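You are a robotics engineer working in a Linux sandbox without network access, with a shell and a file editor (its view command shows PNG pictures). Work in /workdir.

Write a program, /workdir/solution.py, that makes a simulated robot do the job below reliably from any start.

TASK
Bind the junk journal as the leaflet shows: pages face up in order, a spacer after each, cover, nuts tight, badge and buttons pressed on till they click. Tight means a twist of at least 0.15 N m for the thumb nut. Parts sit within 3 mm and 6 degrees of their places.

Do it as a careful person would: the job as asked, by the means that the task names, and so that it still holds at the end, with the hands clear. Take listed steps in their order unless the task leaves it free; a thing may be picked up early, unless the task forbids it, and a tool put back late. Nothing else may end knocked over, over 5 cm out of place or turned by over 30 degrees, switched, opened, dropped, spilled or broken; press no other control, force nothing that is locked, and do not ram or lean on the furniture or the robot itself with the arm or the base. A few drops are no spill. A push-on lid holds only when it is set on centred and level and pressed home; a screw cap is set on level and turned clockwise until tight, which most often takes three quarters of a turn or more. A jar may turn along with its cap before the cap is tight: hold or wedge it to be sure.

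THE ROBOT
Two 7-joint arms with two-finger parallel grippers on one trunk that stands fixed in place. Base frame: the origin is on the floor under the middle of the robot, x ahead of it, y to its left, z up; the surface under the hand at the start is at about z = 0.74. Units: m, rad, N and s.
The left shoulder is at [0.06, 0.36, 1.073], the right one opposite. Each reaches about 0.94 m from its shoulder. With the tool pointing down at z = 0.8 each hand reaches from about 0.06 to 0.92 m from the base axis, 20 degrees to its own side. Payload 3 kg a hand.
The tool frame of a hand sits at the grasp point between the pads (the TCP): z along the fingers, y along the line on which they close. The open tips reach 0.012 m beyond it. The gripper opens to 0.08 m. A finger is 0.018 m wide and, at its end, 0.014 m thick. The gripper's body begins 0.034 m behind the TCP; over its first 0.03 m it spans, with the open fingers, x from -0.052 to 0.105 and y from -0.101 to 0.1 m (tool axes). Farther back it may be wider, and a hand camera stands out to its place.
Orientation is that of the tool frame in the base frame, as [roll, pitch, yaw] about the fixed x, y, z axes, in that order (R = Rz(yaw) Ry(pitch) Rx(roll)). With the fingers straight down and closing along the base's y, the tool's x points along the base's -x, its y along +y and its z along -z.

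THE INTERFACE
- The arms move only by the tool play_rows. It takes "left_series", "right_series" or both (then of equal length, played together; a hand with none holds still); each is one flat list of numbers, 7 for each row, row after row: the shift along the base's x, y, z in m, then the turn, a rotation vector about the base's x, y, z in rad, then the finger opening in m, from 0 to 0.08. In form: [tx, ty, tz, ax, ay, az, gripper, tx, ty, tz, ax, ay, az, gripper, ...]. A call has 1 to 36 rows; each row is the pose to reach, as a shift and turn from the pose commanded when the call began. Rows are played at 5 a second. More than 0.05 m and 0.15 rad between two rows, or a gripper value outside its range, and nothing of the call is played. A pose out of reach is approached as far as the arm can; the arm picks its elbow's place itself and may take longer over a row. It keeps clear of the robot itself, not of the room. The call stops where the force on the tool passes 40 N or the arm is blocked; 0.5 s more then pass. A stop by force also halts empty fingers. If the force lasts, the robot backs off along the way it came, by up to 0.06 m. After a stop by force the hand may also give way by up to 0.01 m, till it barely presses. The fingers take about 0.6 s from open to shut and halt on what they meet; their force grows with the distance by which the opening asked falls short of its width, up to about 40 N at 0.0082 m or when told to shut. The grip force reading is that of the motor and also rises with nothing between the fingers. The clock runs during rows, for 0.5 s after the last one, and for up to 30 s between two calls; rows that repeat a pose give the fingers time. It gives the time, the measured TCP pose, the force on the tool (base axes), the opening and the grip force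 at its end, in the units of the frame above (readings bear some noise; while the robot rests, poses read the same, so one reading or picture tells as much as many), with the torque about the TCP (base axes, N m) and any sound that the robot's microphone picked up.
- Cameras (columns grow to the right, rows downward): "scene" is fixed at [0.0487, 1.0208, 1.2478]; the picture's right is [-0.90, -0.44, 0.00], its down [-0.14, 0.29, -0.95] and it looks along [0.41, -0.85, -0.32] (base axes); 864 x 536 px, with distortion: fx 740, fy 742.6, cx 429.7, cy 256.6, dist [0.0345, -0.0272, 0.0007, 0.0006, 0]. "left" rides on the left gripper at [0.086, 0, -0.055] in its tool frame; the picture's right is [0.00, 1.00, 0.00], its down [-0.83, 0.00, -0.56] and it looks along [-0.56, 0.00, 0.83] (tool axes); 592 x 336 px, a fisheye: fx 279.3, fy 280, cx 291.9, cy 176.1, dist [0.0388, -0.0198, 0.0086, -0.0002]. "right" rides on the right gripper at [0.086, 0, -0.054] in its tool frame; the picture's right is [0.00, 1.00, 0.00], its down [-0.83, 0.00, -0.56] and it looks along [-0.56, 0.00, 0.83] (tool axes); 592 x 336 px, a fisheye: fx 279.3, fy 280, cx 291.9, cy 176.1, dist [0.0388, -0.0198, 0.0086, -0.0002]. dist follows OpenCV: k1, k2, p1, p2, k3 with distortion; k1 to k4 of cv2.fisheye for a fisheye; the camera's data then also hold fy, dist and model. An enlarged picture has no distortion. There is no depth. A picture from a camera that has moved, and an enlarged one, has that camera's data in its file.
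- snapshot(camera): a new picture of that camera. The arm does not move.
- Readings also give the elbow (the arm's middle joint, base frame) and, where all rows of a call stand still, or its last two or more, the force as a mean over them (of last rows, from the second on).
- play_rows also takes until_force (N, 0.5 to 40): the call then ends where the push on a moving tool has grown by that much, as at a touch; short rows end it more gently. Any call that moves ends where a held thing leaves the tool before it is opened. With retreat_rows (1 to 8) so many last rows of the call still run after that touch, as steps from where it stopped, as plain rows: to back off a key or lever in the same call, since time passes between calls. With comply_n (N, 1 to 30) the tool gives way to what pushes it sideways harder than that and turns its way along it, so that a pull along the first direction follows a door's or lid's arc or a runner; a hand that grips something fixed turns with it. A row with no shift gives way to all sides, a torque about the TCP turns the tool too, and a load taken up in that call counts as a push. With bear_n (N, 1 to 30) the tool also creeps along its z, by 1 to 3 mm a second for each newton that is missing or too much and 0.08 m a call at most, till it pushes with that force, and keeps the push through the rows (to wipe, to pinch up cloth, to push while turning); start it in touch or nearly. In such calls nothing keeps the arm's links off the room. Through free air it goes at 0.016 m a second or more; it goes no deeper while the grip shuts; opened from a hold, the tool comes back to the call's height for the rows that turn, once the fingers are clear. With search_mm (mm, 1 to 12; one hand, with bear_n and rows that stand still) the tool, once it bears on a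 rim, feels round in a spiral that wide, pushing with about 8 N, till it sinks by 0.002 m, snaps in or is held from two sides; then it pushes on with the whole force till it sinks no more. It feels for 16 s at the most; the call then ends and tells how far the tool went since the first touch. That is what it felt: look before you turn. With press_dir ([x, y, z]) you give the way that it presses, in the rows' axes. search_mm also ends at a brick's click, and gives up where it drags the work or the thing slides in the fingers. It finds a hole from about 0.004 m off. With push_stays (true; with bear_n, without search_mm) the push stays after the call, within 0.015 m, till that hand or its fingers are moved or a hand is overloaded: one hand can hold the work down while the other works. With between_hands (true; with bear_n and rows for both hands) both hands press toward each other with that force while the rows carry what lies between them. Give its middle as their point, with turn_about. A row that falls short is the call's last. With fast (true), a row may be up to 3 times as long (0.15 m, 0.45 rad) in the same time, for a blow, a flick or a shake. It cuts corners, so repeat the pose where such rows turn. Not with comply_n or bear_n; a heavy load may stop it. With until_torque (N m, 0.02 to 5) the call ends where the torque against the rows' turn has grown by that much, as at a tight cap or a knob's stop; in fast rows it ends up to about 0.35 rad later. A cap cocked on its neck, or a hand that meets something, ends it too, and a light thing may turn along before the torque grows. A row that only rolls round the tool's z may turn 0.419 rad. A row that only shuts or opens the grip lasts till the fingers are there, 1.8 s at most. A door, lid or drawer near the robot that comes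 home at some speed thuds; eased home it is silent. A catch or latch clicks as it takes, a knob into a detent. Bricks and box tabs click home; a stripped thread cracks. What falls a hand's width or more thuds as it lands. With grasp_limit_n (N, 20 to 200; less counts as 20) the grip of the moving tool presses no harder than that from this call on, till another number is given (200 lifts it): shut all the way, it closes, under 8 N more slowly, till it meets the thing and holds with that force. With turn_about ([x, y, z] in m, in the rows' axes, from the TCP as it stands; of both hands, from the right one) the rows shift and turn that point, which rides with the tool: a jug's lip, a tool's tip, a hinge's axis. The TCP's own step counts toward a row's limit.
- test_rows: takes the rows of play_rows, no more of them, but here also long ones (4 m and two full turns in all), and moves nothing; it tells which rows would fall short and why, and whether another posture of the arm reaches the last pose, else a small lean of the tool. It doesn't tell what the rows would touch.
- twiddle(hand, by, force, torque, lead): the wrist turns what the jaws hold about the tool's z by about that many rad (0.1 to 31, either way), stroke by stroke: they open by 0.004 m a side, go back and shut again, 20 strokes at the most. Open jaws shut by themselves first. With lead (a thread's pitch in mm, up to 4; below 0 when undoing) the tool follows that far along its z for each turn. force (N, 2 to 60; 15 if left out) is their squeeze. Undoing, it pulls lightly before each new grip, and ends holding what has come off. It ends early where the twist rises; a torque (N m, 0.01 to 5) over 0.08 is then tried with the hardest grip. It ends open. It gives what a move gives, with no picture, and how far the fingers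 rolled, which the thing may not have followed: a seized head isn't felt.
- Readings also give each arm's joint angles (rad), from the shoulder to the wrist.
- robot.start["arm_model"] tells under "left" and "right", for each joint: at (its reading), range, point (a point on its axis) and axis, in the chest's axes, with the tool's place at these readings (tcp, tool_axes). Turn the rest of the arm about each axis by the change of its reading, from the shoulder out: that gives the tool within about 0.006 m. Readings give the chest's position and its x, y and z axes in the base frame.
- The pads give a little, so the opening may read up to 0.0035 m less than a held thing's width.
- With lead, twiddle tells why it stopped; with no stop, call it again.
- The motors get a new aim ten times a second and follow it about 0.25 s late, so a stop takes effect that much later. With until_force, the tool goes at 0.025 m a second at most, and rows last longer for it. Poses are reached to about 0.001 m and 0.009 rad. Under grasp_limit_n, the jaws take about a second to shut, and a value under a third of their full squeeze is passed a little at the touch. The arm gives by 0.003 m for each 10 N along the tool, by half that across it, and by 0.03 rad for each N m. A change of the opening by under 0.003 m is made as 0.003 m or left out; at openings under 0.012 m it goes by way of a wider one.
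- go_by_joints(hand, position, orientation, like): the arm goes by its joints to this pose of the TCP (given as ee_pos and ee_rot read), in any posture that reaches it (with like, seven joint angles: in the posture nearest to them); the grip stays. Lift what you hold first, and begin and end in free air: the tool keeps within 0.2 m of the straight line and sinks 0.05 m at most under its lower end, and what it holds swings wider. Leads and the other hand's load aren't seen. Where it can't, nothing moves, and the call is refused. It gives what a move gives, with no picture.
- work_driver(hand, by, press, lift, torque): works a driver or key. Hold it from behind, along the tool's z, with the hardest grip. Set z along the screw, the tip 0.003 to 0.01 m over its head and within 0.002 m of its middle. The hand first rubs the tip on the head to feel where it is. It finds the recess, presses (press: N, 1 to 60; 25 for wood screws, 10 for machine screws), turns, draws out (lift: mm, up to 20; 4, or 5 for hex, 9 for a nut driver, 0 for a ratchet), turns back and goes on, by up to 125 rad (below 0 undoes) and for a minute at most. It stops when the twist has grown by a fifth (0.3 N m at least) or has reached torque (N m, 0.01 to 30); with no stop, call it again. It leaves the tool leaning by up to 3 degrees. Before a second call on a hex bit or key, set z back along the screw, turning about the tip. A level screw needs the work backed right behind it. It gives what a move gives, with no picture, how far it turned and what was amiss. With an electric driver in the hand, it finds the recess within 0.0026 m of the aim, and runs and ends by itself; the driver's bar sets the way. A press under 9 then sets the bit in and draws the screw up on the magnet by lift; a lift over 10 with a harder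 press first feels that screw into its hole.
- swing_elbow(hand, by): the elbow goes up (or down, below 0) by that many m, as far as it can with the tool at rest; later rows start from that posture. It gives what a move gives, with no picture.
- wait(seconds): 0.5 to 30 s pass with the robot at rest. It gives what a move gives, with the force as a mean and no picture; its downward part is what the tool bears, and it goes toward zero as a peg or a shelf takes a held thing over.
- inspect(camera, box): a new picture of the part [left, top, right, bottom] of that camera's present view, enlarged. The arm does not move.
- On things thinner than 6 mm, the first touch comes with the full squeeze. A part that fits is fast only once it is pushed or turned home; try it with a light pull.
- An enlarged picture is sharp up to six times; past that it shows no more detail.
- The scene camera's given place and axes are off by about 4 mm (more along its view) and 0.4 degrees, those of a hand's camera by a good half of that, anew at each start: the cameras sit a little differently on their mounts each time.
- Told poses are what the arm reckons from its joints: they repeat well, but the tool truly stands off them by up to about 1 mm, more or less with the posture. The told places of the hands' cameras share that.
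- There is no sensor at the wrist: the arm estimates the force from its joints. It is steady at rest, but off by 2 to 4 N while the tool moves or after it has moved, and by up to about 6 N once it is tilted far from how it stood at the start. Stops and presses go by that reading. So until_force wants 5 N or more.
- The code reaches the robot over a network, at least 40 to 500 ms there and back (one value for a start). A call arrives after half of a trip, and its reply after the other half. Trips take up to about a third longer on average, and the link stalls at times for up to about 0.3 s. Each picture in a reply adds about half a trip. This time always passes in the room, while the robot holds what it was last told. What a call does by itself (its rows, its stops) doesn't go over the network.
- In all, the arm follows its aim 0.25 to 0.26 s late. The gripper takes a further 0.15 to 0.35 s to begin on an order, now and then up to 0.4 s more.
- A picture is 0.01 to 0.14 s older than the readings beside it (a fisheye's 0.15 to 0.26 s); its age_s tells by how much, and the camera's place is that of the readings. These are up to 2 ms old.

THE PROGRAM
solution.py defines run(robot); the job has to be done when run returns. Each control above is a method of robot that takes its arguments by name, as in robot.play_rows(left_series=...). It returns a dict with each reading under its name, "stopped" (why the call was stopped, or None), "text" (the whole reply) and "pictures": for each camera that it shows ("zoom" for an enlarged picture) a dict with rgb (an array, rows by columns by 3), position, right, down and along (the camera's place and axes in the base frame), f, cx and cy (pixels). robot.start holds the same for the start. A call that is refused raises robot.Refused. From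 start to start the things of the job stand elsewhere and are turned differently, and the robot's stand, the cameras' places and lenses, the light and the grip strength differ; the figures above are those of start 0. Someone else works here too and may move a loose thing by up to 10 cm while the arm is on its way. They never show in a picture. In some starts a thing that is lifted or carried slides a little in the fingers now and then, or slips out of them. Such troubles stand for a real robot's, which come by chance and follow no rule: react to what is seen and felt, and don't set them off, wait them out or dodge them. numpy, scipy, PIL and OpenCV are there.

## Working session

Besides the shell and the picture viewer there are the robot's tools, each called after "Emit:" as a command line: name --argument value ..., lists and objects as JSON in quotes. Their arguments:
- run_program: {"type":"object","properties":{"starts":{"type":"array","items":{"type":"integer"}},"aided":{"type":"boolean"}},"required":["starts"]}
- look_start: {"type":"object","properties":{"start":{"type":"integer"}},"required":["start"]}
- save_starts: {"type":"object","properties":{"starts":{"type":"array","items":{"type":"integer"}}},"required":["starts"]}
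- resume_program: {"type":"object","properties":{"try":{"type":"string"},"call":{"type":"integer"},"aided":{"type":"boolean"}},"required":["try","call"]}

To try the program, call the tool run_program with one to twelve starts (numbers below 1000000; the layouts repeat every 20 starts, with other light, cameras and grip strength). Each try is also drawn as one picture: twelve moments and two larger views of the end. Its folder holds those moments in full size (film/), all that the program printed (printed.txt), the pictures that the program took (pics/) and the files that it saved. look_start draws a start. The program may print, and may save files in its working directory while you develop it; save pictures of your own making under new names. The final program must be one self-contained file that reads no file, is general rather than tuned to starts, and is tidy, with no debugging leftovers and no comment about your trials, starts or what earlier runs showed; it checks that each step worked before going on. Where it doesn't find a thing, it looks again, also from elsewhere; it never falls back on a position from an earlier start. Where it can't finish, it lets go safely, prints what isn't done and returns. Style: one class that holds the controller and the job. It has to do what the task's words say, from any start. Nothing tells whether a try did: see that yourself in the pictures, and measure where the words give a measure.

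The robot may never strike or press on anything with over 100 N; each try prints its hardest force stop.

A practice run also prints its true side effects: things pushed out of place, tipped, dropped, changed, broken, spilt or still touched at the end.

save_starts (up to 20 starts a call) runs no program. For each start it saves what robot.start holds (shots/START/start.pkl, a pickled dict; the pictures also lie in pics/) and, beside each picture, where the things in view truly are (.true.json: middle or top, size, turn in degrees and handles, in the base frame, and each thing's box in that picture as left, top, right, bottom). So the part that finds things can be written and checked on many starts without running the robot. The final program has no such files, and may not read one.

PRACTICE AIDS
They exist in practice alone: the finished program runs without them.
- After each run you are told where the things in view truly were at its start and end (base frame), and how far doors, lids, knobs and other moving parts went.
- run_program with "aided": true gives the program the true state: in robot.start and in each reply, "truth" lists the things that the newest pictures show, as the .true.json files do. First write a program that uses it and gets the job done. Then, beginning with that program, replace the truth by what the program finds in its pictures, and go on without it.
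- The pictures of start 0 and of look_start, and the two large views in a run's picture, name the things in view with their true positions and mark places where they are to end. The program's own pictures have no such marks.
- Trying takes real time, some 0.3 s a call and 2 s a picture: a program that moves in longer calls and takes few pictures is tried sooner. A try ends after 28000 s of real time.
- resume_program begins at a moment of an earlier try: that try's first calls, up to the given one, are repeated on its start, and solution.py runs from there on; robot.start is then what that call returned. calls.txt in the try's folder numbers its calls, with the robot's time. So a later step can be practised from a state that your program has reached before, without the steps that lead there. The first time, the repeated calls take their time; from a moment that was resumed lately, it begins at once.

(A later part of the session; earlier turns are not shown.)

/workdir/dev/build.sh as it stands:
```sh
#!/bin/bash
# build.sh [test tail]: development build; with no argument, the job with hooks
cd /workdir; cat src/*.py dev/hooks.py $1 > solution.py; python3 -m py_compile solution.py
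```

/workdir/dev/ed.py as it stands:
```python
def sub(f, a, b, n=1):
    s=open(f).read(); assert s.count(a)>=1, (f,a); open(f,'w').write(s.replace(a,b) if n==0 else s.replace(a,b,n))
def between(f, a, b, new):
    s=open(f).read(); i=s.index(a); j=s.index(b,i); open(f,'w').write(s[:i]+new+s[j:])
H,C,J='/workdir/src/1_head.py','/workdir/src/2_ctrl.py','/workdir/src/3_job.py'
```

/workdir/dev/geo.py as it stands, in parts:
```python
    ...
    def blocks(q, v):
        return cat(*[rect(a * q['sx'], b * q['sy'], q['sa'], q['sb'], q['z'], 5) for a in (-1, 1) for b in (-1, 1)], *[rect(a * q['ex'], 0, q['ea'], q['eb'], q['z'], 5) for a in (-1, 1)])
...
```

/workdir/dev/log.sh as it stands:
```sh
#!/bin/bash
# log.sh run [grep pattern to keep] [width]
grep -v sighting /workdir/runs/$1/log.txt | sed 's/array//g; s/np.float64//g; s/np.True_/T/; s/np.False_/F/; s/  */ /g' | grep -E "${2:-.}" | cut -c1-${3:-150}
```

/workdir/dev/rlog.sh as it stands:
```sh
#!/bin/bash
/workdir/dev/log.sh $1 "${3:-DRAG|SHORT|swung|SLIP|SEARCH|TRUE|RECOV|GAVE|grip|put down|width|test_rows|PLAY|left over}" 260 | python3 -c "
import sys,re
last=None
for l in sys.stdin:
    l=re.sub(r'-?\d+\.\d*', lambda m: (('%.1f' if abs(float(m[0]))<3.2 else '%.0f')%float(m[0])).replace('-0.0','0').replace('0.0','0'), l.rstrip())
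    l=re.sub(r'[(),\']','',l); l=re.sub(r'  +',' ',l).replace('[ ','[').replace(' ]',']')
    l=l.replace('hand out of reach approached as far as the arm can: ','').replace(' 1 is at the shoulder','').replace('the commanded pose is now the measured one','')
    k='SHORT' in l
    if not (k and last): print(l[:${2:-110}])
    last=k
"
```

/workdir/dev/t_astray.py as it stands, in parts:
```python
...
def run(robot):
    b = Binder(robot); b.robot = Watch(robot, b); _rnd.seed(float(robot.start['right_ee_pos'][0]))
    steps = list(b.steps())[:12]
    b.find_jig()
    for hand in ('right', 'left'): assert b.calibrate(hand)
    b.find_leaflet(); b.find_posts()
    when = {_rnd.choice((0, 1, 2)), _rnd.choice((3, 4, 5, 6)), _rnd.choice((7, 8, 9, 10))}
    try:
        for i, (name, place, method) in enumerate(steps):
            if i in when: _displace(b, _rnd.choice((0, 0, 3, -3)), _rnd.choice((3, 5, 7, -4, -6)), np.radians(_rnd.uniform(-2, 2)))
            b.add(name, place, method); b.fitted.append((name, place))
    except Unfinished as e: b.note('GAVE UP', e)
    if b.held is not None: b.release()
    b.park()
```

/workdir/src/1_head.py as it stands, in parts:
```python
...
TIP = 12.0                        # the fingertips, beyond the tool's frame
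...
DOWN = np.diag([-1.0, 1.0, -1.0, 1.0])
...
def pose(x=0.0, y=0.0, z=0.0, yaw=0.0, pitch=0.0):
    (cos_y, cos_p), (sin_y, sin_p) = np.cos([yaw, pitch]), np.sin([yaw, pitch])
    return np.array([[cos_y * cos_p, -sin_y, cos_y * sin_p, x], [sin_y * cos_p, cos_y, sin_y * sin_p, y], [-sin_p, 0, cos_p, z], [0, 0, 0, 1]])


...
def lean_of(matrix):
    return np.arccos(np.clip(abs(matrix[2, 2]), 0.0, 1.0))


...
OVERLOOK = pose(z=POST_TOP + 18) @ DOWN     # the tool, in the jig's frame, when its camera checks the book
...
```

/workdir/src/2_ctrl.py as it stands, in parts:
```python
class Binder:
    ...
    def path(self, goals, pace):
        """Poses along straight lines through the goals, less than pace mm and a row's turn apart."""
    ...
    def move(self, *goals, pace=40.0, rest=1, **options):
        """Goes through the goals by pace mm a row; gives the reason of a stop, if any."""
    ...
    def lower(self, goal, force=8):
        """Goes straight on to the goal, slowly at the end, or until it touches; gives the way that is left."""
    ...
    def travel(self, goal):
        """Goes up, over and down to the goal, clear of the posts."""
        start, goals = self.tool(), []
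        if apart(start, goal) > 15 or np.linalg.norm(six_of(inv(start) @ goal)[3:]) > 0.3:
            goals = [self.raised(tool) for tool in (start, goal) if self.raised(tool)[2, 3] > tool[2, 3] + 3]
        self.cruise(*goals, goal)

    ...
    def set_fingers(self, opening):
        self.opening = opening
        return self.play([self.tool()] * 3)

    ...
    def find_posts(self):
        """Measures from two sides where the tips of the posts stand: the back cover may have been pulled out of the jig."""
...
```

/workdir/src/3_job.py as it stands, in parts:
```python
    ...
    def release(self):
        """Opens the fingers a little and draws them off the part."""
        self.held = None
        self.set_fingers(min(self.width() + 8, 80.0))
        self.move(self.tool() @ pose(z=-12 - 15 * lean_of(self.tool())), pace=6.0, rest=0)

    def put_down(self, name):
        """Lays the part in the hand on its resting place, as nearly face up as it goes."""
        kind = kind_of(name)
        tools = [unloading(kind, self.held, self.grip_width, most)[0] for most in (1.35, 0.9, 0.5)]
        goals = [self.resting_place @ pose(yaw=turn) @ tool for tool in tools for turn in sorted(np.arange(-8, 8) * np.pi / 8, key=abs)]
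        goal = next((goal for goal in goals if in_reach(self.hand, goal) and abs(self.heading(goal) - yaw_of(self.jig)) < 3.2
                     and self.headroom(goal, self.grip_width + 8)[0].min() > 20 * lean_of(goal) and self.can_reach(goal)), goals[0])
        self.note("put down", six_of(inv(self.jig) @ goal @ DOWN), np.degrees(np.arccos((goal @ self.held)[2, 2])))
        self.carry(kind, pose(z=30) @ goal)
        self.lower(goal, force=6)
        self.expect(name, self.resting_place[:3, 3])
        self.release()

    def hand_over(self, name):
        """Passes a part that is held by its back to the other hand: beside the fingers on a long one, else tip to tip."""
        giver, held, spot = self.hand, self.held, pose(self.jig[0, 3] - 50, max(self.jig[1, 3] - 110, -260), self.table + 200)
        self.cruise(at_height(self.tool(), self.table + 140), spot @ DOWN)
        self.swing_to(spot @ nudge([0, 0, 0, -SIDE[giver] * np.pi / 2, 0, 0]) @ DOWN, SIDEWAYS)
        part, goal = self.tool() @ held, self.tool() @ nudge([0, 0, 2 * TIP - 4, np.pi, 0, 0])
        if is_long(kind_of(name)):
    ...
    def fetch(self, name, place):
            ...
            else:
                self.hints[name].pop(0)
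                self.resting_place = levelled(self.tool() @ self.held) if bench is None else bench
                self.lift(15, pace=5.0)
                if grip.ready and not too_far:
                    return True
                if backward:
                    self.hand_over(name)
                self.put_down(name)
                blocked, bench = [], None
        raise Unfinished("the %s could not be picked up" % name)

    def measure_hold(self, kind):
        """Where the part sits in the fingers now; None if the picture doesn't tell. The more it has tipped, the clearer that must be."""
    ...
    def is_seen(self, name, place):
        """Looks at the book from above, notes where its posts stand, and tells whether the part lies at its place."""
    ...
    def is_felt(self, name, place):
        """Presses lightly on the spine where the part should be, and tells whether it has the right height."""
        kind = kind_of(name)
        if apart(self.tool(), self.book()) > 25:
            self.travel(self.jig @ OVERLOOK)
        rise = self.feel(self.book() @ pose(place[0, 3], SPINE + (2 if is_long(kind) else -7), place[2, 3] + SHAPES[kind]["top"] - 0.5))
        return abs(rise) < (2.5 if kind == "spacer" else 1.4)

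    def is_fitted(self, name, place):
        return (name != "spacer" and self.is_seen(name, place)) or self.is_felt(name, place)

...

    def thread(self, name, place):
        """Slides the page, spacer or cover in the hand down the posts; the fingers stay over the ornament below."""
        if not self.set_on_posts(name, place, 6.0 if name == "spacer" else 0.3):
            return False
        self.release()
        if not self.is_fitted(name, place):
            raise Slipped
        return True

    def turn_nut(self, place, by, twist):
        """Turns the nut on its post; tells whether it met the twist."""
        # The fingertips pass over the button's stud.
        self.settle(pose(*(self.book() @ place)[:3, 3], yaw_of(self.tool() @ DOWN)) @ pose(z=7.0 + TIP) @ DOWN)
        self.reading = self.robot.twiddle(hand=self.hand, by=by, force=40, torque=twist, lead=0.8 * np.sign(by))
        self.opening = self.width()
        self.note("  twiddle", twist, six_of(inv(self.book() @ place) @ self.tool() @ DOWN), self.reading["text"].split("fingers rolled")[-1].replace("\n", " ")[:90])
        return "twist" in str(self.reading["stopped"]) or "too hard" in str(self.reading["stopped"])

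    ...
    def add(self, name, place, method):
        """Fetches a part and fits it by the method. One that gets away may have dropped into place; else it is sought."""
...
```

Emit:
run_program --starts '[738,740,742,753]' --aided true

```text
start 738: the program ran to its end; ended at 1981 s after 1233 calls; force stops 1, the hardest at 46 N; side effects: none; picture: runs/029_start738/film.png
truly, at the start (base frame, m): blue page middle [0.755, 0.181, 0.758], turned -94.0 degrees; spacer strip middle [0.605, 0.275, 0.757], turned -90.0 degrees; red page middle [0.755, -0.187, 0.758], turned -85.0 degrees; spacer strip middle [0.605, 0.225, 0.757], turned -90.0 degrees; yellow page middle [0.778, 0.08, 0.758], turned -85.0 degrees; spacer strip middle [0.605, 0.175, 0.757], turned -90.0 degrees; green page middle [0.76, 0.272, 0.758], turned -89.0 degrees; spacer strip middle [0.605, 0.125, 0.757], turned -90.0 degrees; purple page middle [0.786, -0.361, 0.758], turned -96.0 degrees; spacer strip middle [0.605, 0.075, 0.757], turned -90.0 degrees; front cover middle [0.773, -0.27, 0.758], turned -95.0 degrees; thumb nut middle [0.518, -0.003, 0.746], turned 100.0 degrees; thumb nut middle [0.526, -0.307, 0.746], turned 38.0 degrees; mask badge middle [0.609, -0.093, 0.744], turned 80.0 degrees; bone button middle [0.808, -0.453, 0.744], turned -48.0 degrees; bone button middle [0.591, -0.032, 0.744], turned 54.0 degrees
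truly, at the end (base frame, m): blue page middle [0.541, -0.348, 0.748], turned -14.0 degrees; spacer strip middle [0.522, -0.343, 0.783], turned -14.0 degrees; red page middle [0.541, -0.347, 0.756], turned -14.0 degrees; spacer strip middle [0.522, -0.342, 0.766], turned -14.0 degrees; yellow page middle [0.54, -0.348, 0.765], turned -14.0 degrees; spacer strip middle [0.522, -0.342, 0.749], turned -14.0 degrees; green page middle [0.54, -0.347, 0.773], turned -14.0 degrees; spacer strip middle [0.522, -0.343, 0.758], turned -14.0 degrees; purple page middle [0.54, -0.348, 0.781], turned -14.0 degrees; spacer strip middle [0.522, -0.343, 0.774], turned -14.0 degrees; front cover middle [0.54, -0.348, 0.79], turned -14.0 degrees; thumb nut middle [0.773, -0.031, 0.762], turned 5.0 degrees; thumb nut middle [0.533, -0.302, 0.801], turned 35.0 degrees; mask badge middle [0.609, -0.093, 0.744], turned 80.0 degrees; bone button middle [0.808, -0.453, 0.744], turned -48.0 degrees; bone button middle [0.591, -0.032, 0.744], turned 54.0 degrees
solution.py:1309: RuntimeWarning: invalid value encountered in arccos
  self.note("put down", six_of(inv(self.jig) @ goal @ DOWN), np.degrees(np.arccos((goal @ self.held)[2, 2])))

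start 740: the program ran to its end; ended at 1917 s after 1043 calls; force stops 0; side effects: none; picture: runs/029_start740/film.png
truly, at the start (base frame, m): blue page middle [0.67, 0.175, 0.758], turned -90.0 degrees; spacer strip middle [0.505, 0.275, 0.757], turned -90.0 degrees; red page middle [0.67, -0.185, 0.758], turned -90.0 degrees; spacer strip middle [0.505, 0.225, 0.757], turned -90.0 degrees; yellow page middle [0.656, 0.09, 0.758], turned -94.0 degrees; spacer strip middle [0.505, 0.175, 0.757], turned -90.0 degrees; green page middle [0.655, 0.271, 0.758], turned -92.0 degrees; spacer strip middle [0.505, 0.125, 0.757], turned -90.0 degrees; purple page middle [0.68, -0.357, 0.758], turned -86.0 degrees; spacer strip middle [0.505, 0.075, 0.757], turned -90.0 degrees; front cover middle [0.675, -0.269, 0.758], turned -83.0 degrees; thumb nut middle [0.57, 0.024, 0.746], turned -37.0 degrees; thumb nut middle [0.51, -0.116, 0.746], turned -78.0 degrees; mask badge middle [0.535, -0.463, 0.744], turned -122.0 degrees; bone button middle [0.553, -0.294, 0.744], turned -8.0 degrees; bone button middle [0.434, -0.232, 0.744], turned -112.0 degrees
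truly, at the end (base frame, m): blue page middle [0.63, -0.047, 0.766], turned -89.0 degrees; spacer strip middle [0.63, -0.028, 0.768], turned -89.0 degrees; red page middle [0.63, -0.048, 0.774], turned -89.0 degrees; spacer strip middle [0.63, -0.031, 0.802], turned -90.0 degrees; yellow page middle [0.63, -0.049, 0.782], turned -90.0 degrees; spacer strip middle [0.63, -0.03, 0.785], turned -90.0 degrees; green page middle [0.63, -0.05, 0.791], turned -90.0 degrees; spacer strip middle [0.629, -0.029, 0.777], turned -89.0 degrees; purple page middle [0.63, -0.05, 0.799], turned -90.0 degrees; spacer strip middle [0.63, -0.031, 0.793], turned -90.0 degrees; front cover middle [0.63, -0.051, 0.808], turned -90.0 degrees; thumb nut middle [0.57, 0.024, 0.746], turned -37.0 degrees; thumb nut middle [0.51, -0.116, 0.746], turned -78.0 degrees; mask badge middle [0.535, -0.463, 0.744], turned -122.0 degrees; bone button middle [0.553, -0.294, 0.744], turned -8.0 degrees; bone button middle [0.434, -0.232, 0.744], turned -112.0 degrees

start 742: the program ran to its end; ended at 1903 s after 1179 calls; force stops 15, the hardest at 55 N; side effects: tj back tipped; picture: runs/029_start742/film.png
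truly, at the start (base frame, m): blue page middle [0.559, 0.175, 0.758], turned -86.0 degrees; spacer strip middle [0.405, 0.275, 0.757], turned -90.0 degrees; red page middle [0.566, -0.186, 0.758], turned -88.0 degrees; spacer strip middle [0.405, 0.225, 0.757], turned -90.0 degrees; yellow page middle [0.558, 0.086, 0.758], turned -90.0 degrees; spacer strip middle [0.405, 0.175, 0.757], turned -90.0 degrees; green page middle [0.575, 0.257, 0.758], turned -86.0 degrees; spacer strip middle [0.405, 0.125, 0.757], turned -90.0 degrees; purple page middle [0.577, -0.359, 0.758], turned -91.0 degrees; spacer strip middle [0.405, 0.075, 0.757], turned -90.0 degrees; front cover middle [0.554, -0.277, 0.758], turned -86.0 degrees; thumb nut middle [0.317, -0.019, 0.746], turned 22.0 degrees; thumb nut middle [0.364, -0.378, 0.746], turned -71.0 degrees; mask badge middle [0.333, -0.132, 0.744], turned -173.0 degrees; bone button middle [0.413, -0.355, 0.744], turned -29.0 degrees; bone button middle [0.399, -0.056, 0.744], turned 82.0 degrees
truly, at the end (base frame, m): blue page middle [0.5, -0.227, 0.768], turned -1.0 degrees; spacer strip middle [0.471, -0.227, 0.75], turned -1.0 degrees; red page middle [0.492, -0.227, 0.768], turned -1.0 degrees; spacer strip middle [0.481, -0.228, 0.749], turned -1.0 degrees; yellow page middle [0.483, -0.228, 0.768], turned -1.0 degrees; spacer strip middle [0.489, -0.228, 0.749], turned -1.0 degrees; green page middle [0.473, -0.228, 0.769], turned -1.0 degrees; spacer strip middle [0.462, -0.227, 0.75], turned -1.0 degrees; purple page middle [0.464, -0.227, 0.769], turned -1.0 degrees; spacer strip middle [0.499, -0.227, 0.749], turned -2.0 degrees; front cover middle [0.455, -0.226, 0.769], turned -3.0 degrees; thumb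 nut middle [0.317, -0.019, 0.746], turned 22.0 degrees; thumb nut middle [0.451, -0.185, 0.751], turned -99.0 degrees; mask badge middle [0.333, -0.132, 0.744], turned -173.0 degrees; bone button middle [0.413, -0.355, 0.744], turned -29.0 degrees; bone button middle [0.399, -0.056, 0.744], turned 82.0 degrees

start 753: the program ran to its end; ended at 1712 s after 931 calls; force stops 0; side effects: none; picture: runs/029_start753/film.png
truly, at the start (base frame, m): blue page middle [0.503, 0.133, 0.758], turned -85.0 degrees; spacer strip middle [0.355, 0.225, 0.757], turned -90.0 degrees; red page middle [0.518, -0.235, 0.758], turned -80.0 degrees; spacer strip middle [0.355, 0.175, 0.757], turned -90.0 degrees; yellow page middle [0.512, 0.032, 0.758], turned -98.0 degrees; spacer strip middle [0.355, 0.125, 0.757], turned -90.0 degrees; green page middle [0.528, 0.219, 0.758], turned -95.0 degrees; spacer strip middle [0.355, 0.075, 0.757], turned -90.0 degrees; purple page middle [0.505, -0.423, 0.758], turned -90.0 degrees; spacer strip middle [0.355, 0.025, 0.757], turned -90.0 degrees; front cover middle [0.516, -0.329, 0.758], turned -93.0 degrees; thumb nut middle [0.346, -0.253, 0.746], turned 141.0 degrees; thumb nut middle [0.286, -0.169, 0.746], turned 86.0 degrees; mask badge middle [0.393, -0.421, 0.744], turned -35.0 degrees; bone button middle [0.344, -0.127, 0.744], turned 88.0 degrees; bone button middle [0.284, -0.065, 0.744], turned 110.0 degrees
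truly, at the end (base frame, m): blue page middle [0.48, -0.1, 0.764], turned -90.0 degrees; spacer strip middle [0.48, -0.081, 0.799], turned -90.0 degrees; red page middle [0.479, -0.1, 0.773], turned -90.0 degrees; spacer strip middle [0.48, -0.081, 0.782], turned -90.0 degrees; yellow page middle [0.48, -0.1, 0.781], turned -90.0 degrees; spacer strip middle [0.48, -0.081, 0.765], turned -90.0 degrees; green page middle [0.48, -0.1, 0.789], turned -90.0 degrees; spacer strip middle [0.479, -0.081, 0.774], turned -90.0 degrees; purple page middle [0.48, -0.1, 0.798], turned -90.0 degrees; spacer strip middle [0.479, -0.081, 0.791], turned -90.0 degrees; front cover middle [0.479, -0.1, 0.807], turned -90.0 degrees; thumb nut middle [0.522, -0.081, 0.812], turned 98.0 degrees; thumb nut middle [0.286, -0.169, 0.746], turned 86.0 degrees; mask badge middle [0.393, -0.421, 0.744], turned -35.0 degrees; bone button middle [0.344, -0.127, 0.744], turned 88.0 degrees; bone button middle [0.284, -0.065, 0.744], turned 110.0 degrees
```

```bash
cd /workdir; for s in 738 742; do echo == $s; dev/rlog.sh 029_start$s 120 "=====|DISPL|TRUE|FIND|DRAWN|down at|SLIP|touch|seen|PUSH|GAVE|twiddle" | awk '{printf "%s | ", $0} END{print ""}' | sed -E 's/ v[0-9]+\]/]/g; s/=====/\n==/g' | cut -c1-900; done
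```

```text
== 738
[31] touch 0.3 | [64] touch 0.2 | [73] FIND POSTS [-0.1 0.2 0.2 0 0 0.1] [0.9 1.0] | [73] 
== blue | [114] down at 23 20 | [119] seen? blue [-0.3 0.2 -0.2 0 0 0] 0.8 0.6 | [138] DISPLACED 0 7 0.3 | [138] 
== spacer | [146] TRUE blue -2.0 8 26 -90 4 | [182] down at 79 22 | [182] TRUE blue -1.0 8 26 -90 4 | [186] down at 79 22 | [195] down at 78 22 | [212] FIND POSTS [0.2 2.2 4 0 0 0.5] [0.9 0.9] | [212] 
== spacer | [252] down at 33 22 | [255] DRAWN HOME None | [256] TRUE blue -1.0 1.0 24 -91 0 | [262] TRUE blue -1.0 1.0 24 -90 0 | [271] down at 28 22 | [279] touch 0.1 | [280] 
== red | [283] TRUE blue -1.0 1.0 24 -91 0 | [334] down at 29 28 | [339] TRUE blue -1.0 2.0 24 -91 0 | [339] seen? red [0.1 0.3 -0.1 0.2 0.1 0] 0.8 0.6 | [354] DISPLACED -3 3 -0.9 | [354] 
== spacer | [362] TRUE blue -5 3.0 27 -91 4 | [387] down at 79 31 | [388] TRUE blue -4 2.0 26 -91 2 | [402] down at 39 31 | [409] touch 2.4 | [410] 
== yellow | [413] TRUE blue -2.0 2.0 26 -91 2 | [438] down at 40 37 | [443] seen? yellow [-0.9 0.3 0.4 0.1 0.1 0.6] 0.6 0.4 | [449] touch 2.5 | [450] SLIPPED [-0.4 -19 64 0 -0.1 0] None | [453] 
== yellow | [477] PUSH DOWN True | [477] 
== spacer | [512] down at 46 40 | [520] touch 2.1 | [521] 
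== green | [525] TRUE blue -2.0 1.0 26 -91 4 | [565] down at 47 46 | [570] TRUE blue -1.0 2.0 24 -91 0 | [570] seen? green [0.5 0.1 -0.6 0.1 0 0.4] 0.9 0.7 | [570] 
== spacer | [599] down at 53 48 | [608] touch -0.4 | [609] 
== purple | [704] down at 55 54 | [708] seen? purple [0 0.3 -0.9 0.3 0.1 0] 0.9 0.7 | [708] 
== spacer | [743] down at 62 56 | [750] touch -0.8 | [773] DISPLACED 0 -4 1.3 | [773] 
== cover | [776] TRUE blue -1.0 -3.0 26 -89 4 | [804] down at 75 62 | [818] down at 75 62 | [824] down at 75 62 | [840] FIND POSTS [-0.1 -1.1 1.1 0 0 1.4] [0.9 0.8] | [840] 
== cover | [875] down at 65 62 | [878] DRAWN HOME None | [879] TRUE blue -1.0 -2.0 26 -90 4 | [888] down at 64 62 | [892] TRUE blue -1.0 -1.0 26 -90 4 | [892] seen? cover [0.2 -0.1 0.5 -0.3 0.3 -0.2] 0.6 0.5 | [898] touch 0 | [899] 
== nut | [938] down at 73 66 | [939] TRUE blue 3.0 -1.0 30 -91 4 | [944] TRUE blue 6 2.0 30 -90 5 | [949] TRUE blue 2.0 1.0 31 -90 3 | [957] down at 75 66 | [958] TRUE blue 2.0 1.0 34 -89 1 | [963] TRUE blue 2.0 1.0 32 -89 2 | [968] TRUE blue 2.0 0 33 -90 2 | [976] down at 75 66 | [989] TRUE blue -190 -296 8 -14 0 | [992] FIND POSTS [-7 -2.5 -2.9 0 0 -5] [0.5 0.1] | [992] 
== nut | [1033] down at 67 66 | [1041] twiddle 0.3 [-0.8 0.1 20 0 0 0] : 0 strokes: 0 stopped: the jaws are shut and hold nothing | [1048] twiddle 0.3 [-0.2 0.1 19 0 0 0] : 0 strokes: 0 stopped: the jaws are shut and hold nothing | [1055] twiddle 0.3 [-0.2 0.1 19 0 0 0] : 0 strokes: 0 stopped: the jaws are shut and hold nothing | [1062] twiddle 0.3 [0.5 -0.3 19 0 0 0] : 0 strokes: 0 stopped: the jaws are shut and hold nothing | [1069] twiddle 0.3 [0.6 -0.1 19 0 0 0] : 0 strokes: 0 stopped: the jaws are shut and hold nothing | [1076] twiddle 0.3 [0.2 -0.1 19 0 0 0] : 0 strokes: 0 stopped: the jaws are shut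 and hold nothing | [1082] twiddle 0.3 [-0.8 -0.6 19 0 0 0] : 0 strokes: 0 stopped: the jaws are shut and hold nothing | [1089] twiddle 0.3 [0.1 0.4 19 0 0 0] : 0 strokes: 0 stopped: the jaws are shut and hold nothing | [1096] twiddle 0.3 [-0.3 -0.7 20 0 0 0] : 0 strokes: 0 stopped: the 
== nut | [1426] down at 67 66 | [1435] twiddle 0.3 [-0.7 0 19 0 0 0] : 0 strokes: 0 stopped: the jaws are shut and hold nothing | [1439] twiddle 0.3 [0.2 0.1 19 0 0 0] : 0 strokes: 0 stopped: the jaws are shut and hold nothing | [1446] twiddle 0.3 [-0.1 -1.0 19 0 0 0] : 0 strokes: 0 stopped: the jaws are shut and hold nothing | [1453] twiddle 0.3 [0.2 0.2 19 0 0 0] : 0 strokes: 0 stopped: the jaws are shut and hold nothing | [1460] twiddle 0.3 [0.7 0.1 19 0 0 0] : 0 strokes: 0 stopped: the jaws are shut and hold nothing | [1466] twiddle 0.3 [0.6 0 19 0 0 0] : 0 strokes: 0 stopped: the jaws are shut and hold nothing | [1473] twiddle 0.3 [-0.3 -0.6 19 0 0 0] : 0 strokes: 0 stopped: the jaws are shut and hold nothing | [1480] twiddle 0.3 [-0.3 0.5 18 0 0 0] : 0 strokes: 0 stopped: the jaws are shut and hold nothing | [1487] twiddle 0.3 [-0.2 0.5 18 0 0 0] : 0 strokes: 0 stopped: the jaws ar
== nut | [1885] down at 67 66 | [1894] twiddle 0.3 [-0.8 -0.4 19 0 0 0] : 0 strokes: 0 stopped: the jaws are shut and hold nothing | [1901] twiddle 0.3 [0.1 0.3 18 0 0 0] : 0 strokes: 0 stopped: the jaws are shut and hold nothing | [1908] twiddle 0.3 [-0.1 0 19 0 0 0] : 0 strokes: 0 stopped: the jaws are shut and hold nothing | [1915] twiddle 0.3 [0.6 -0.1 19 0 0 0] : 0 strokes: 0 stopped: the jaws are shut and hold nothing | [1921] twiddle 0.3 [0.1 -0.4 19 0 0 0] : 0 strokes: 0 stopped: the jaws are shut and hold nothing | [1928] twiddle 0.3 [-0.1 0.4 19 0 0 0] : 0 strokes: 0 stopped: the jaws are shut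 and hold nothing | [1935] twiddle 0.3 [-0.1 -0.2 19 0 0 0] : 0 strokes: 0 stopped: the jaws are shut and hold nothing | [1942] twiddle 0.3 [0.7 0.5 20 0 0 0] : 0 strokes: 0 stopped: the jaws are shut and hold nothing | [1949] twiddle 0.3 [0.1 0.4 19 0 0 0] : 0 strokes: 0 stopped: the jaws
== nut | [1977] GAVE UP time | 
== 742
[31] touch 0.6 | [64] touch 0.1 | [73] FIND POSTS [0.4 0.3 0.2 0 0 0.1] [1.0 0.9] | [90] DISPLACED 0 3 0.2 | [90] 
== blue | [127] down at 26 20 | [132] seen? blue [0.4 -0.4 0.4 0 -0.1 -0.1] 0.5 0.3 | [139] touch 4 | [140] SLIPPED [-0.4 -19 48 0 0 0] None | [142] 
== blue | [234] down at 78 20 | [252] down at 78 20 | [260] down at 78 20 | [277] FIND POSTS [0 4 3 0 0 -0.7] [1.0 1.0] | [277] 
== blue | [321] down at 24 20 | [324] DRAWN HOME None | [346] down at 20 20 | [351] seen? blue [0.2 0.1 0.2 0 0.1 -0.3] 0.8 0.6 | [351] 
== spacer | [359] TRUE blue 0 0 24 -90 0 | [390] down at 28 22 | [398] touch 0.7 | [399] 
== red | [433] down at 30 28 | [438] seen? red [0.4 0.3 0 0.1 0 0.5] 0.9 0.6 | [438] 
== spacer | [482] down at 36 31 | [490] touch 0.6 | [510] DISPLACED 3 3 -1.3 | [510] 
== yellow | [517] TRUE blue 4 4 28 -92 0 | [552] down at 78 37 | [561] down at 78 37 | [562] TRUE blue 4 3.0 27 -92 4 | [569] down at 79 37 | [581] TRUE blue 3.0 1.0 27 -93 4 | [584] FIND POSTS [1.8 -2.0 5 0 0 -2.4] [1.0 0.9] | [584] 
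== yellow | [613] down at 45 37 | [616] DRAWN HOME None | [617] TRUE blue 0 0 26 -91 3 | [623] TRUE blue 0 0 26 -91 2 | [631] down at 40 37 | [636] TRUE blue 0 0 26 -90 4 | [636] seen? yellow [0.4 0 0.8 0.1 0.1 -0.1] 0.7 0.5 | [636] 
== spacer | [665] down at 77 40 | [666] TRUE blue 0 -1.0 24 -90 0 | [674] down at 45 40 | [682] touch 0.1 | [683] 
== green | [686] TRUE blue 1.0 -1.0 24 -90 0 | [716] down at 47 46 | [721] TRUE blue 0 0 24 -90 0 | [721] seen? green [-0.5 0.2 -0.7 0.1 0 -0.2] 0.9 0.7 | [739] DISPLACED 3 -4 0 | [739] 
== spacer | [745] TRUE blue 0 -1.0 26 -89 4 | [778] down at 75 48 | [787] down at 75 48 | [793] down at 75 48 | [810] FIND POSTS [0.1 2.7 -5 0 0 1.1] [0.8 0.9] | [810] 
== spacer | [850] down at 52 48 | [853] DRAWN HOME None | [854] TRUE blue 0 -2.0 26 -90 4 | [859] TRUE blue 0 -3.0 26 -90 4 | [862] down at 53 48 | [871] touch 0 | [872] 
== purple | [875] TRUE blue 0 -5 26 -91 4 | [963] down at 76 54 | [964] TRUE blue 1.0 -5 26 -91 4 | [982] down at 75 54 | [987] down at 56 54 | [992] TRUE blue 1.0 -2.0 26 -90 4 | [992] seen? purple [-0.3 0.4 0.6 -0.1 0.2 0] 0.7 0.5 | [992] 
== spacer | [1026] down at 75 56 | [1036] down at 61 56 | [1044] touch -0.2 | [1045] 
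== cover | [1052] TRUE blue 1.0 -7 26 -90 4 | [1082] down at 75 62 | [1091] down at 76 62 | [1092] TRUE blue 1.0 -6 26 -90 4 | [1109] down at 76 62 | [1125] FIND POSTS [0.4 -2.8 1.1 0 0 0.2] [1.0 1.0] | [1125] 
== cover | [1159] down at 65 62 | [1163] DRAWN HOME None | [1164] TRUE blue 0 -3.0 26 -91 4 | [1169] down at 64 62 | [1174] TRUE blue 1.0 -3.0 26 -91 4 | [1174] seen? cover [-0.5 -0.2 0.8 -0.2 0.2 0] 0.6 0.5 | [1179] touch -0.3 | [1180] 
== nut | [1213] down at 71 66 | [1256] twiddle 0.3 [-0.8 -0.7 21 0 0 -0.6] : 10 strokes: 5 | [1298] twiddle 0.3 [-4 2.3 19 0 0 -1.2] : 10 strokes: 4 | [1302] twiddle 0.3 [0.1 -0.1 19 0 0 -1.2] : 0 strokes: 0 stopped: the jaws are shut and hold nothing | [1305] twiddle 0.3 [0.1 -0.1 19 0 0 -1.2] : 0 strokes: 0 stopped: the jaws are shut and hold nothing | [1311] twiddle 0.3 [0.2 0.1 19 0 0 -1.2] : 0 strokes: 0 stopped: the jaws are shut and hold nothing | [1314] twiddle 0.3 [0.2 0.1 19 0 0 -1.2] : 0 strokes: 0 stopped: the jaws are shut and hold nothing | [1317] twiddle 0.3 [0.2 -0.1 19 0 0 -1.2] : 0 strokes: 0 stopped: the jaws are shut and hold nothing | [1324] twiddle 0.3 [-0.1 -0.3 18 0 0 -1.2] : 0 strokes: 0 stopped: the jaws are shut and hold nothing | [1331] twiddle 0.3 [0.8 0.2 19 0 0 -1.2] : 0 strokes: 0 stopped: the jaws are shut and hold nothing | [1338] twiddle 0.3 [0.1 -0.3 1
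== nut | [1360] TRUE blue 59 76 18 114 8 | [1402] TRUE blue -51 -192 28 2.0 88 | [1431] TRUE blue -39 -191 28 4 88 | [1458] TRUE blue -31 -190 28 4 88 | [1484] TRUE blue -29 -187 28 3.0 88 | [1537] TRUE blue -26 -188 28 0 88 | [1622] TRUE blue -28 -181 28 -1.0 88 | [1648] TRUE blue -26 -177 28 0 88 | [1674] TRUE blue -27 -178 28 0 89 | [1699] TRUE blue -26 -178 28 0 88 | [1789] TRUE blue -27 -171 28 0 89 | [1900] GAVE UP time | 
```

```bash
cd /workdir; python3 - <<'E'
import sys; sys.path.insert(0,'dev')
from ed import *
sub(J,'''        self.put_down(name)
        self.find_posts()
        return False
''','''        self.put_down(name)
        self.square_up(place)
        self.find_posts()
        return False
''')
sub(J,'''    def thread(self''','''    def square_up(self, place):
        """Nudges the pages under a place from both sides, in case the back cover has come up on the jig's blocks."""
        tool = self.jig @ pose(z=max(25, place[2, 3] - 30) + TIP) @ DOWN
        self.opening = 80.0
        self.travel(self.jig @ OVERLOOK)
        left = self.lower(tool)
        self.note("SQUARE UP", left)
        if left < 2:
            self.set_fingers(57.0)
            self.move(*[pose(y=y) @ tool for y in (2.5, -2.5, 2.5, -2.5, 0)], pace=1.5)
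            self.set_fingers(80.0)
            self.play_in_jig = np.eye(4)
        self.move(self.jig @ OVERLOOK, pace=20.0)

    def thread(self''')
sub(J,'''        self.release()
        if not self.is_fitted(name, place):
            raise Slipped
        return True
''','''        self.release()
        if self.is_felt(name, place) if name == "spacer" else self.is_seen(name, place):
            return True
        self.square_up(place)
        if not self.is_fitted(name, place):
            raise Slipped
        return True
''')
sub(J,'''        return "twist" in str(self.reading["stopped"])''','''        if "hold nothing" in str(self.reading["stopped"]):
            raise Slipped
        return "twist" in str(self.reading["stopped"])''')
sub(J,''', np.degrees(np.arccos((goal @ self.held)[2, 2])))''',''', np.degrees(lean_of(goal @ self.held)))''')
sub('dev/t_astray.py','''            b.add(name, place, method); b.fitted.append((name, place))
''','''            b.add(name, place, method); b.fitted.append((name, place))
            if i % 2 == 0 and i + 1 not in when and i < 11 and _rnd.random() < 0.4: b.note('NEEDLESS'); b.square_up(place); b.is_seen(name, place)
''')
sub('dev/t_astray.py','(3, 5, 7, -4, -6)','(3, 5, 7, -2, -4, -6)')
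E
grep -n "hold nothing" runs/029_start742/log.txt | head -2; dev/build.sh dev/t_astray.py
```

```text
449:[1302 v166]   twiddle 0.26 [ 0.06 -0.15 19.2  -0.   -0.   -1.16] : 0.0 strokes: 0 stopped: the jaws are shut, and hold nothing
450:[1305 v166]   twiddle 0.26 [ 0.06 -0.15 19.2  -0.   -0.   -1.16] : 0.0 strokes: 0 stopped: the jaws are shut, and hold nothing
```

Emit:
run_program --starts '[738,740,742,753,757,764]' --aided true

```text
start 738: the program ran to its end; ended at 1153 s after 644 calls; force stops 0; side effects: none; picture: runs/030_start738/film.png
truly, at the start (base frame, m): blue page middle [0.755, 0.181, 0.758], turned -94.0 degrees; spacer strip middle [0.605, 0.275, 0.757], turned -90.0 degrees; red page middle [0.755, -0.187, 0.758], turned -85.0 degrees; spacer strip middle [0.605, 0.225, 0.757], turned -90.0 degrees; yellow page middle [0.778, 0.08, 0.758], turned -85.0 degrees; spacer strip middle [0.605, 0.175, 0.757], turned -90.0 degrees; green page middle [0.76, 0.272, 0.758], turned -89.0 degrees; spacer strip middle [0.605, 0.125, 0.757], turned -90.0 degrees; purple page middle [0.786, -0.361, 0.758], turned -96.0 degrees; spacer strip middle [0.605, 0.075, 0.757], turned -90.0 degrees; front cover middle [0.773, -0.27, 0.758], turned -95.0 degrees; thumb nut middle [0.518, -0.003, 0.746], turned 100.0 degrees; thumb nut middle [0.526, -0.307, 0.746], turned 38.0 degrees; mask badge middle [0.609, -0.093, 0.744], turned 80.0 degrees; bone button middle [0.808, -0.453, 0.744], turned -48.0 degrees; bone button middle [0.591, -0.032, 0.744], turned 54.0 degrees
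truly, at the end (base frame, m): blue page middle [0.728, -0.049, 0.766], turned -91.0 degrees; spacer strip middle [0.73, -0.03, 0.785], turned -92.0 degrees; red page middle [0.729, -0.049, 0.775], turned -92.0 degrees; spacer strip middle [0.729, -0.03, 0.776], turned -92.0 degrees; yellow page middle [0.729, -0.049, 0.783], turned -92.0 degrees; spacer strip middle [0.729, -0.03, 0.768], turned -91.0 degrees; green page middle [0.729, -0.049, 0.791], turned -92.0 degrees; spacer strip middle [0.73, -0.03, 0.793], turned -92.0 degrees; purple page middle [0.73, -0.049, 0.8], turned -92.0 degrees; spacer strip middle [0.73, -0.03, 0.801], turned -92.0 degrees; front cover middle [0.73, -0.049, 0.809], turned -92.0 degrees; thumb nut middle [0.518, -0.003, 0.746], turned 100.0 degrees; thumb nut middle [0.772, -0.032, 0.813], turned -107.0 degrees; mask badge middle [0.609, -0.093, 0.744], turned 80.0 degrees; bone button middle [0.808, -0.453, 0.744], turned -48.0 degrees; bone button middle [0.591, -0.032, 0.744], turned 54.0 degrees

start 740: the program ran to its end; ended at 1308 s after 669 calls; force stops 0; side effects: none; picture: runs/030_start740/film.png
truly, at the start (base frame, m): blue page middle [0.67, 0.175, 0.758], turned -90.0 degrees; spacer strip middle [0.505, 0.275, 0.757], turned -90.0 degrees; red page middle [0.67, -0.185, 0.758], turned -90.0 degrees; spacer strip middle [0.505, 0.225, 0.757], turned -90.0 degrees; yellow page middle [0.656, 0.09, 0.758], turned -94.0 degrees; spacer strip middle [0.505, 0.175, 0.757], turned -90.0 degrees; green page middle [0.655, 0.271, 0.758], turned -92.0 degrees; spacer strip middle [0.505, 0.125, 0.757], turned -90.0 degrees; purple page middle [0.68, -0.357, 0.758], turned -86.0 degrees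; spacer strip middle [0.505, 0.075, 0.757], turned -90.0 degrees; front cover middle [0.675, -0.269, 0.758], turned -83.0 degrees; thumb nut middle [0.57, 0.024, 0.746], turned -37.0 degrees; thumb nut middle [0.51, -0.116, 0.746], turned -78.0 degrees; mask badge middle [0.535, -0.463, 0.744], turned -122.0 degrees; bone button middle [0.553, -0.294, 0.744], turned -8.0 degrees; bone button middle [0.434, -0.232, 0.744], turned -112.0 degrees
truly, at the end (base frame, m): blue page middle [0.63, -0.05, 0.764], turned -90.0 degrees; spacer strip middle [0.63, -0.031, 0.765], turned -90.0 degrees; red page middle [0.631, -0.05, 0.773], turned -89.0 degrees; spacer strip middle [0.631, -0.031, 0.799], turned -89.0 degrees; yellow page middle [0.63, -0.05, 0.781], turned -89.0 degrees; spacer strip middle [0.631, -0.031, 0.782], turned -89.0 degrees; green page middle [0.63, -0.05, 0.789], turned -89.0 degrees; spacer strip middle [0.631, -0.031, 0.774], turned -89.0 degrees; purple page middle [0.631, -0.05, 0.798], turned -89.0 degrees; spacer strip middle [0.63, -0.031, 0.791], turned -89.0 degrees; front cover middle [0.631, -0.05, 0.807], turned -90.0 degrees; thumb nut middle [0.57, 0.024, 0.746], turned -37.0 degrees; thumb nut middle [0.672, -0.031, 0.812], turned 179.0 degrees; mask badge middle [0.535, -0.463, 0.744], turned -122.0 degrees; bone button middle [0.553, -0.294, 0.744], turned -8.0 degrees; bone button middle [0.434, -0.232, 0.744], turned -112.0 degrees

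start 742: the program ran to its end; ended at 1906 s after 1159 calls; force stops 8, the hardest at 50 N; side effects: none; picture: runs/030_start742/film.png
truly, at the start (base frame, m): blue page middle [0.559, 0.175, 0.758], turned -86.0 degrees; spacer strip middle [0.405, 0.275, 0.757], turned -90.0 degrees; red page middle [0.566, -0.186, 0.758], turned -88.0 degrees; spacer strip middle [0.405, 0.225, 0.757], turned -90.0 degrees; yellow page middle [0.558, 0.086, 0.758], turned -90.0 degrees; spacer strip middle [0.405, 0.175, 0.757], turned -90.0 degrees; green page middle [0.575, 0.257, 0.758], turned -86.0 degrees; spacer strip middle [0.405, 0.125, 0.757], turned -90.0 degrees; purple page middle [0.577, -0.359, 0.758], turned -91.0 degrees; spacer strip middle [0.405, 0.075, 0.757], turned -90.0 degrees; front cover middle [0.554, -0.277, 0.758], turned -86.0 degrees; thumb nut middle [0.317, -0.019, 0.746], turned 22.0 degrees; thumb nut middle [0.364, -0.378, 0.746], turned -71.0 degrees; mask badge middle [0.333, -0.132, 0.744], turned -173.0 degrees; bone button middle [0.413, -0.355, 0.744], turned -29.0 degrees; bone button middle [0.399, -0.056, 0.744], turned 82.0 degrees
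truly, at the end (base frame, m): blue page middle [0.446, -0.17, 0.748], turned 136.0 degrees; spacer strip middle [0.459, -0.183, 0.774], turned 136.0 degrees; red page middle [0.446, -0.17, 0.756], turned 136.0 degrees; spacer strip middle [0.46, -0.183, 0.758], turned 136.0 degrees; yellow page middle [0.445, -0.17, 0.765], turned 136.0 degrees; spacer strip middle [0.46, -0.183, 0.749], turned 136.0 degrees; green page middle [0.446, -0.17, 0.773], turned 136.0 degrees; spacer strip middle [0.459, -0.184, 0.766], turned 136.0 degrees; purple page middle [0.446, -0.17, 0.781], turned 136.0 degrees; spacer strip middle [0.46, -0.183, 0.783], turned 136.0 degrees; front cover middle [0.447, -0.17, 0.79], turned 136.0 degrees; thumb nut middle [0.317, -0.019, 0.746], turned 22.0 degrees; thumb nut middle [0.43, -0.213, 0.801], turned 157.0 degrees; mask badge middle [0.333, -0.132, 0.744], turned -173.0 degrees; bone button middle [0.413, -0.355, 0.744], turned -29.0 degrees; bone button middle [0.399, -0.056, 0.744], turned 82.0 degrees

start 753: the program ran to its end; ended at 1327 s after 693 calls; force stops 0; side effects: none; picture: runs/030_start753/film.png
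truly, at the start (base frame, m): blue page middle [0.503, 0.133, 0.758], turned -85.0 degrees; spacer strip middle [0.355, 0.225, 0.757], turned -90.0 degrees; red page middle [0.518, -0.235, 0.758], turned -80.0 degrees; spacer strip middle [0.355, 0.175, 0.757], turned -90.0 degrees; yellow page middle [0.512, 0.032, 0.758], turned -98.0 degrees; spacer strip middle [0.355, 0.125, 0.757], turned -90.0 degrees; green page middle [0.528, 0.219, 0.758], turned -95.0 degrees; spacer strip middle [0.355, 0.075, 0.757], turned -90.0 degrees; purple page middle [0.505, -0.423, 0.758], turned -90.0 degrees; spacer strip middle [0.355, 0.025, 0.757], turned -90.0 degrees; front cover middle [0.516, -0.329, 0.758], turned -93.0 degrees; thumb nut middle [0.346, -0.253, 0.746], turned 141.0 degrees; thumb nut middle [0.286, -0.169, 0.746], turned 86.0 degrees; mask badge middle [0.393, -0.421, 0.744], turned -35.0 degrees; bone button middle [0.344, -0.127, 0.744], turned 88.0 degrees; bone button middle [0.284, -0.065, 0.744], turned 110.0 degrees
truly, at the end (base frame, m): blue page middle [0.48, -0.1, 0.764], turned -90.0 degrees; spacer strip middle [0.479, -0.081, 0.799], turned -90.0 degrees; red page middle [0.48, -0.1, 0.773], turned -90.0 degrees; spacer strip middle [0.48, -0.081, 0.782], turned -90.0 degrees; yellow page middle [0.48, -0.1, 0.781], turned -90.0 degrees; spacer strip middle [0.479, -0.081, 0.765], turned -90.0 degrees; green page middle [0.48, -0.1, 0.789], turned -90.0 degrees; spacer strip middle [0.48, -0.081, 0.774], turned -90.0 degrees; purple page middle [0.479, -0.1, 0.798], turned -90.0 degrees; spacer strip middle [0.48, -0.081, 0.791], turned -90.0 degrees; front cover middle [0.479, -0.1, 0.807], turned -90.0 degrees; thumb nut middle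 [0.522, -0.081, 0.812], turned 87.0 degrees; thumb nut middle [0.286, -0.169, 0.746], turned 86.0 degrees; mask badge middle [0.393, -0.421, 0.744], turned -35.0 degrees; bone button middle [0.344, -0.127, 0.744], turned 88.0 degrees; bone button middle [0.284, -0.065, 0.744], turned 110.0 degrees

start 757: the program ran to its end; ended at 1323 s after 697 calls; force stops 0; side effects: none; picture: runs/030_start757/film.png
truly, at the start (base frame, m): blue page middle [0.659, 0.071, 0.758], turned -86.0 degrees; spacer strip middle [0.505, 0.175, 0.757], turned -90.0 degrees; red page middle [0.683, -0.296, 0.758], turned -92.0 degrees; spacer strip middle [0.505, 0.125, 0.757], turned -90.0 degrees; yellow page middle [0.679, -0.008, 0.758], turned -91.0 degrees; spacer strip middle [0.505, 0.075, 0.757], turned -90.0 degrees; green page middle [0.681, 0.164, 0.758], turned -91.0 degrees; spacer strip middle [0.505, 0.025, 0.757], turned -90.0 degrees; purple page middle [0.67, -0.465, 0.758], turned -90.0 degrees; spacer strip middle [0.505, -0.025, 0.757], turned -90.0 degrees; front cover middle [0.669, -0.384, 0.758], turned -85.0 degrees; thumb nut middle [0.572, -0.068, 0.746], turned 67.0 degrees; thumb nut middle [0.442, -0.375, 0.746], turned -172.0 degrees; mask badge middle [0.507, -0.509, 0.744], turned 130.0 degrees; bone button middle [0.527, -0.325, 0.744], turned 30.0 degrees; bone button middle [0.42, -0.062, 0.744], turned -158.0 degrees
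truly, at the end (base frame, m): blue page middle [0.63, -0.15, 0.764], turned -89.0 degrees; spacer strip middle [0.63, -0.131, 0.765], turned -89.0 degrees; red page middle [0.63, -0.15, 0.773], turned -90.0 degrees; spacer strip middle [0.63, -0.131, 0.799], turned -90.0 degrees; yellow page middle [0.63, -0.15, 0.781], turned -90.0 degrees; spacer strip middle [0.63, -0.131, 0.774], turned -90.0 degrees; green page middle [0.63, -0.15, 0.789], turned -90.0 degrees; spacer strip middle [0.63, -0.131, 0.782], turned -90.0 degrees; purple page middle [0.63, -0.151, 0.798], turned -90.0 degrees; spacer strip middle [0.63, -0.132, 0.791], turned -90.0 degrees; front cover middle [0.63, -0.15, 0.807], turned -90.0 degrees; thumb nut middle [0.572, -0.068, 0.746], turned 67.0 degrees; thumb nut middle [0.672, -0.131, 0.812], turned 50.0 degrees; mask badge middle [0.507, -0.509, 0.744], turned 130.0 degrees; bone button middle [0.527, -0.325, 0.744], turned 30.0 degrees; bone button middle [0.42, -0.062, 0.744], turned -158.0 degrees

start 764: the program ran to its end; ended at 1314 s after 757 calls; force stops 0; side effects: none; picture: runs/030_start764/film.png
truly, at the start (base frame, m): blue page middle [0.62, 0.067, 0.758], turned -89.0 degrees; spacer strip middle [0.455, 0.175, 0.757], turned -90.0 degrees; red page middle [0.616, -0.285, 0.758], turned -86.0 degrees; spacer strip middle [0.455, 0.125, 0.757], turned -90.0 degrees; yellow page middle [0.629, -0.011, 0.758], turned -88.0 degrees; spacer strip middle [0.455, 0.075, 0.757], turned -90.0 degrees; green page middle [0.62, 0.165, 0.758], turned -90.0 degrees; spacer strip middle [0.455, 0.025, 0.757], turned -90.0 degrees; purple page middle [0.62, -0.465, 0.758], turned -90.0 degrees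; spacer strip middle [0.455, -0.025, 0.757], turned -90.0 degrees; front cover middle [0.624, -0.368, 0.758], turned -92.0 degrees; thumb nut middle [0.4, -0.474, 0.746], turned -149.0 degrees; thumb nut middle [0.481, -0.26, 0.746], turned -131.0 degrees; mask badge middle [0.438, -0.345, 0.744], turned 103.0 degrees; bone button middle [0.362, -0.138, 0.744], turned 102.0 degrees; bone button middle [0.372, -0.404, 0.744], turned 21.0 degrees
truly, at the end (base frame, m): blue page middle [0.58, -0.151, 0.764], turned -90.0 degrees; spacer strip middle [0.58, -0.132, 0.765], turned -90.0 degrees; red page middle [0.58, -0.15, 0.773], turned -90.0 degrees; spacer strip middle [0.58, -0.131, 0.791], turned -89.0 degrees; yellow page middle [0.58, -0.15, 0.781], turned -89.0 degrees; spacer strip middle [0.579, -0.131, 0.782], turned -89.0 degrees; green page middle [0.58, -0.15, 0.789], turned -89.0 degrees; spacer strip middle [0.58, -0.131, 0.774], turned -90.0 degrees; purple page middle [0.58, -0.15, 0.798], turned -89.0 degrees; spacer strip middle [0.58, -0.131, 0.799], turned -89.0 degrees; front cover middle [0.58, -0.149, 0.807], turned -90.0 degrees; thumb nut middle [0.4, -0.474, 0.746], turned -149.0 degrees; thumb nut middle [0.622, -0.131, 0.812], turned -150.0 degrees; mask badge middle [0.438, -0.345, 0.744], turned 103.0 degrees; bone button middle [0.362, -0.138, 0.744], turned 102.0 degrees; bone button middle [0.372, -0.404, 0.744], turned 21.0 degrees
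```

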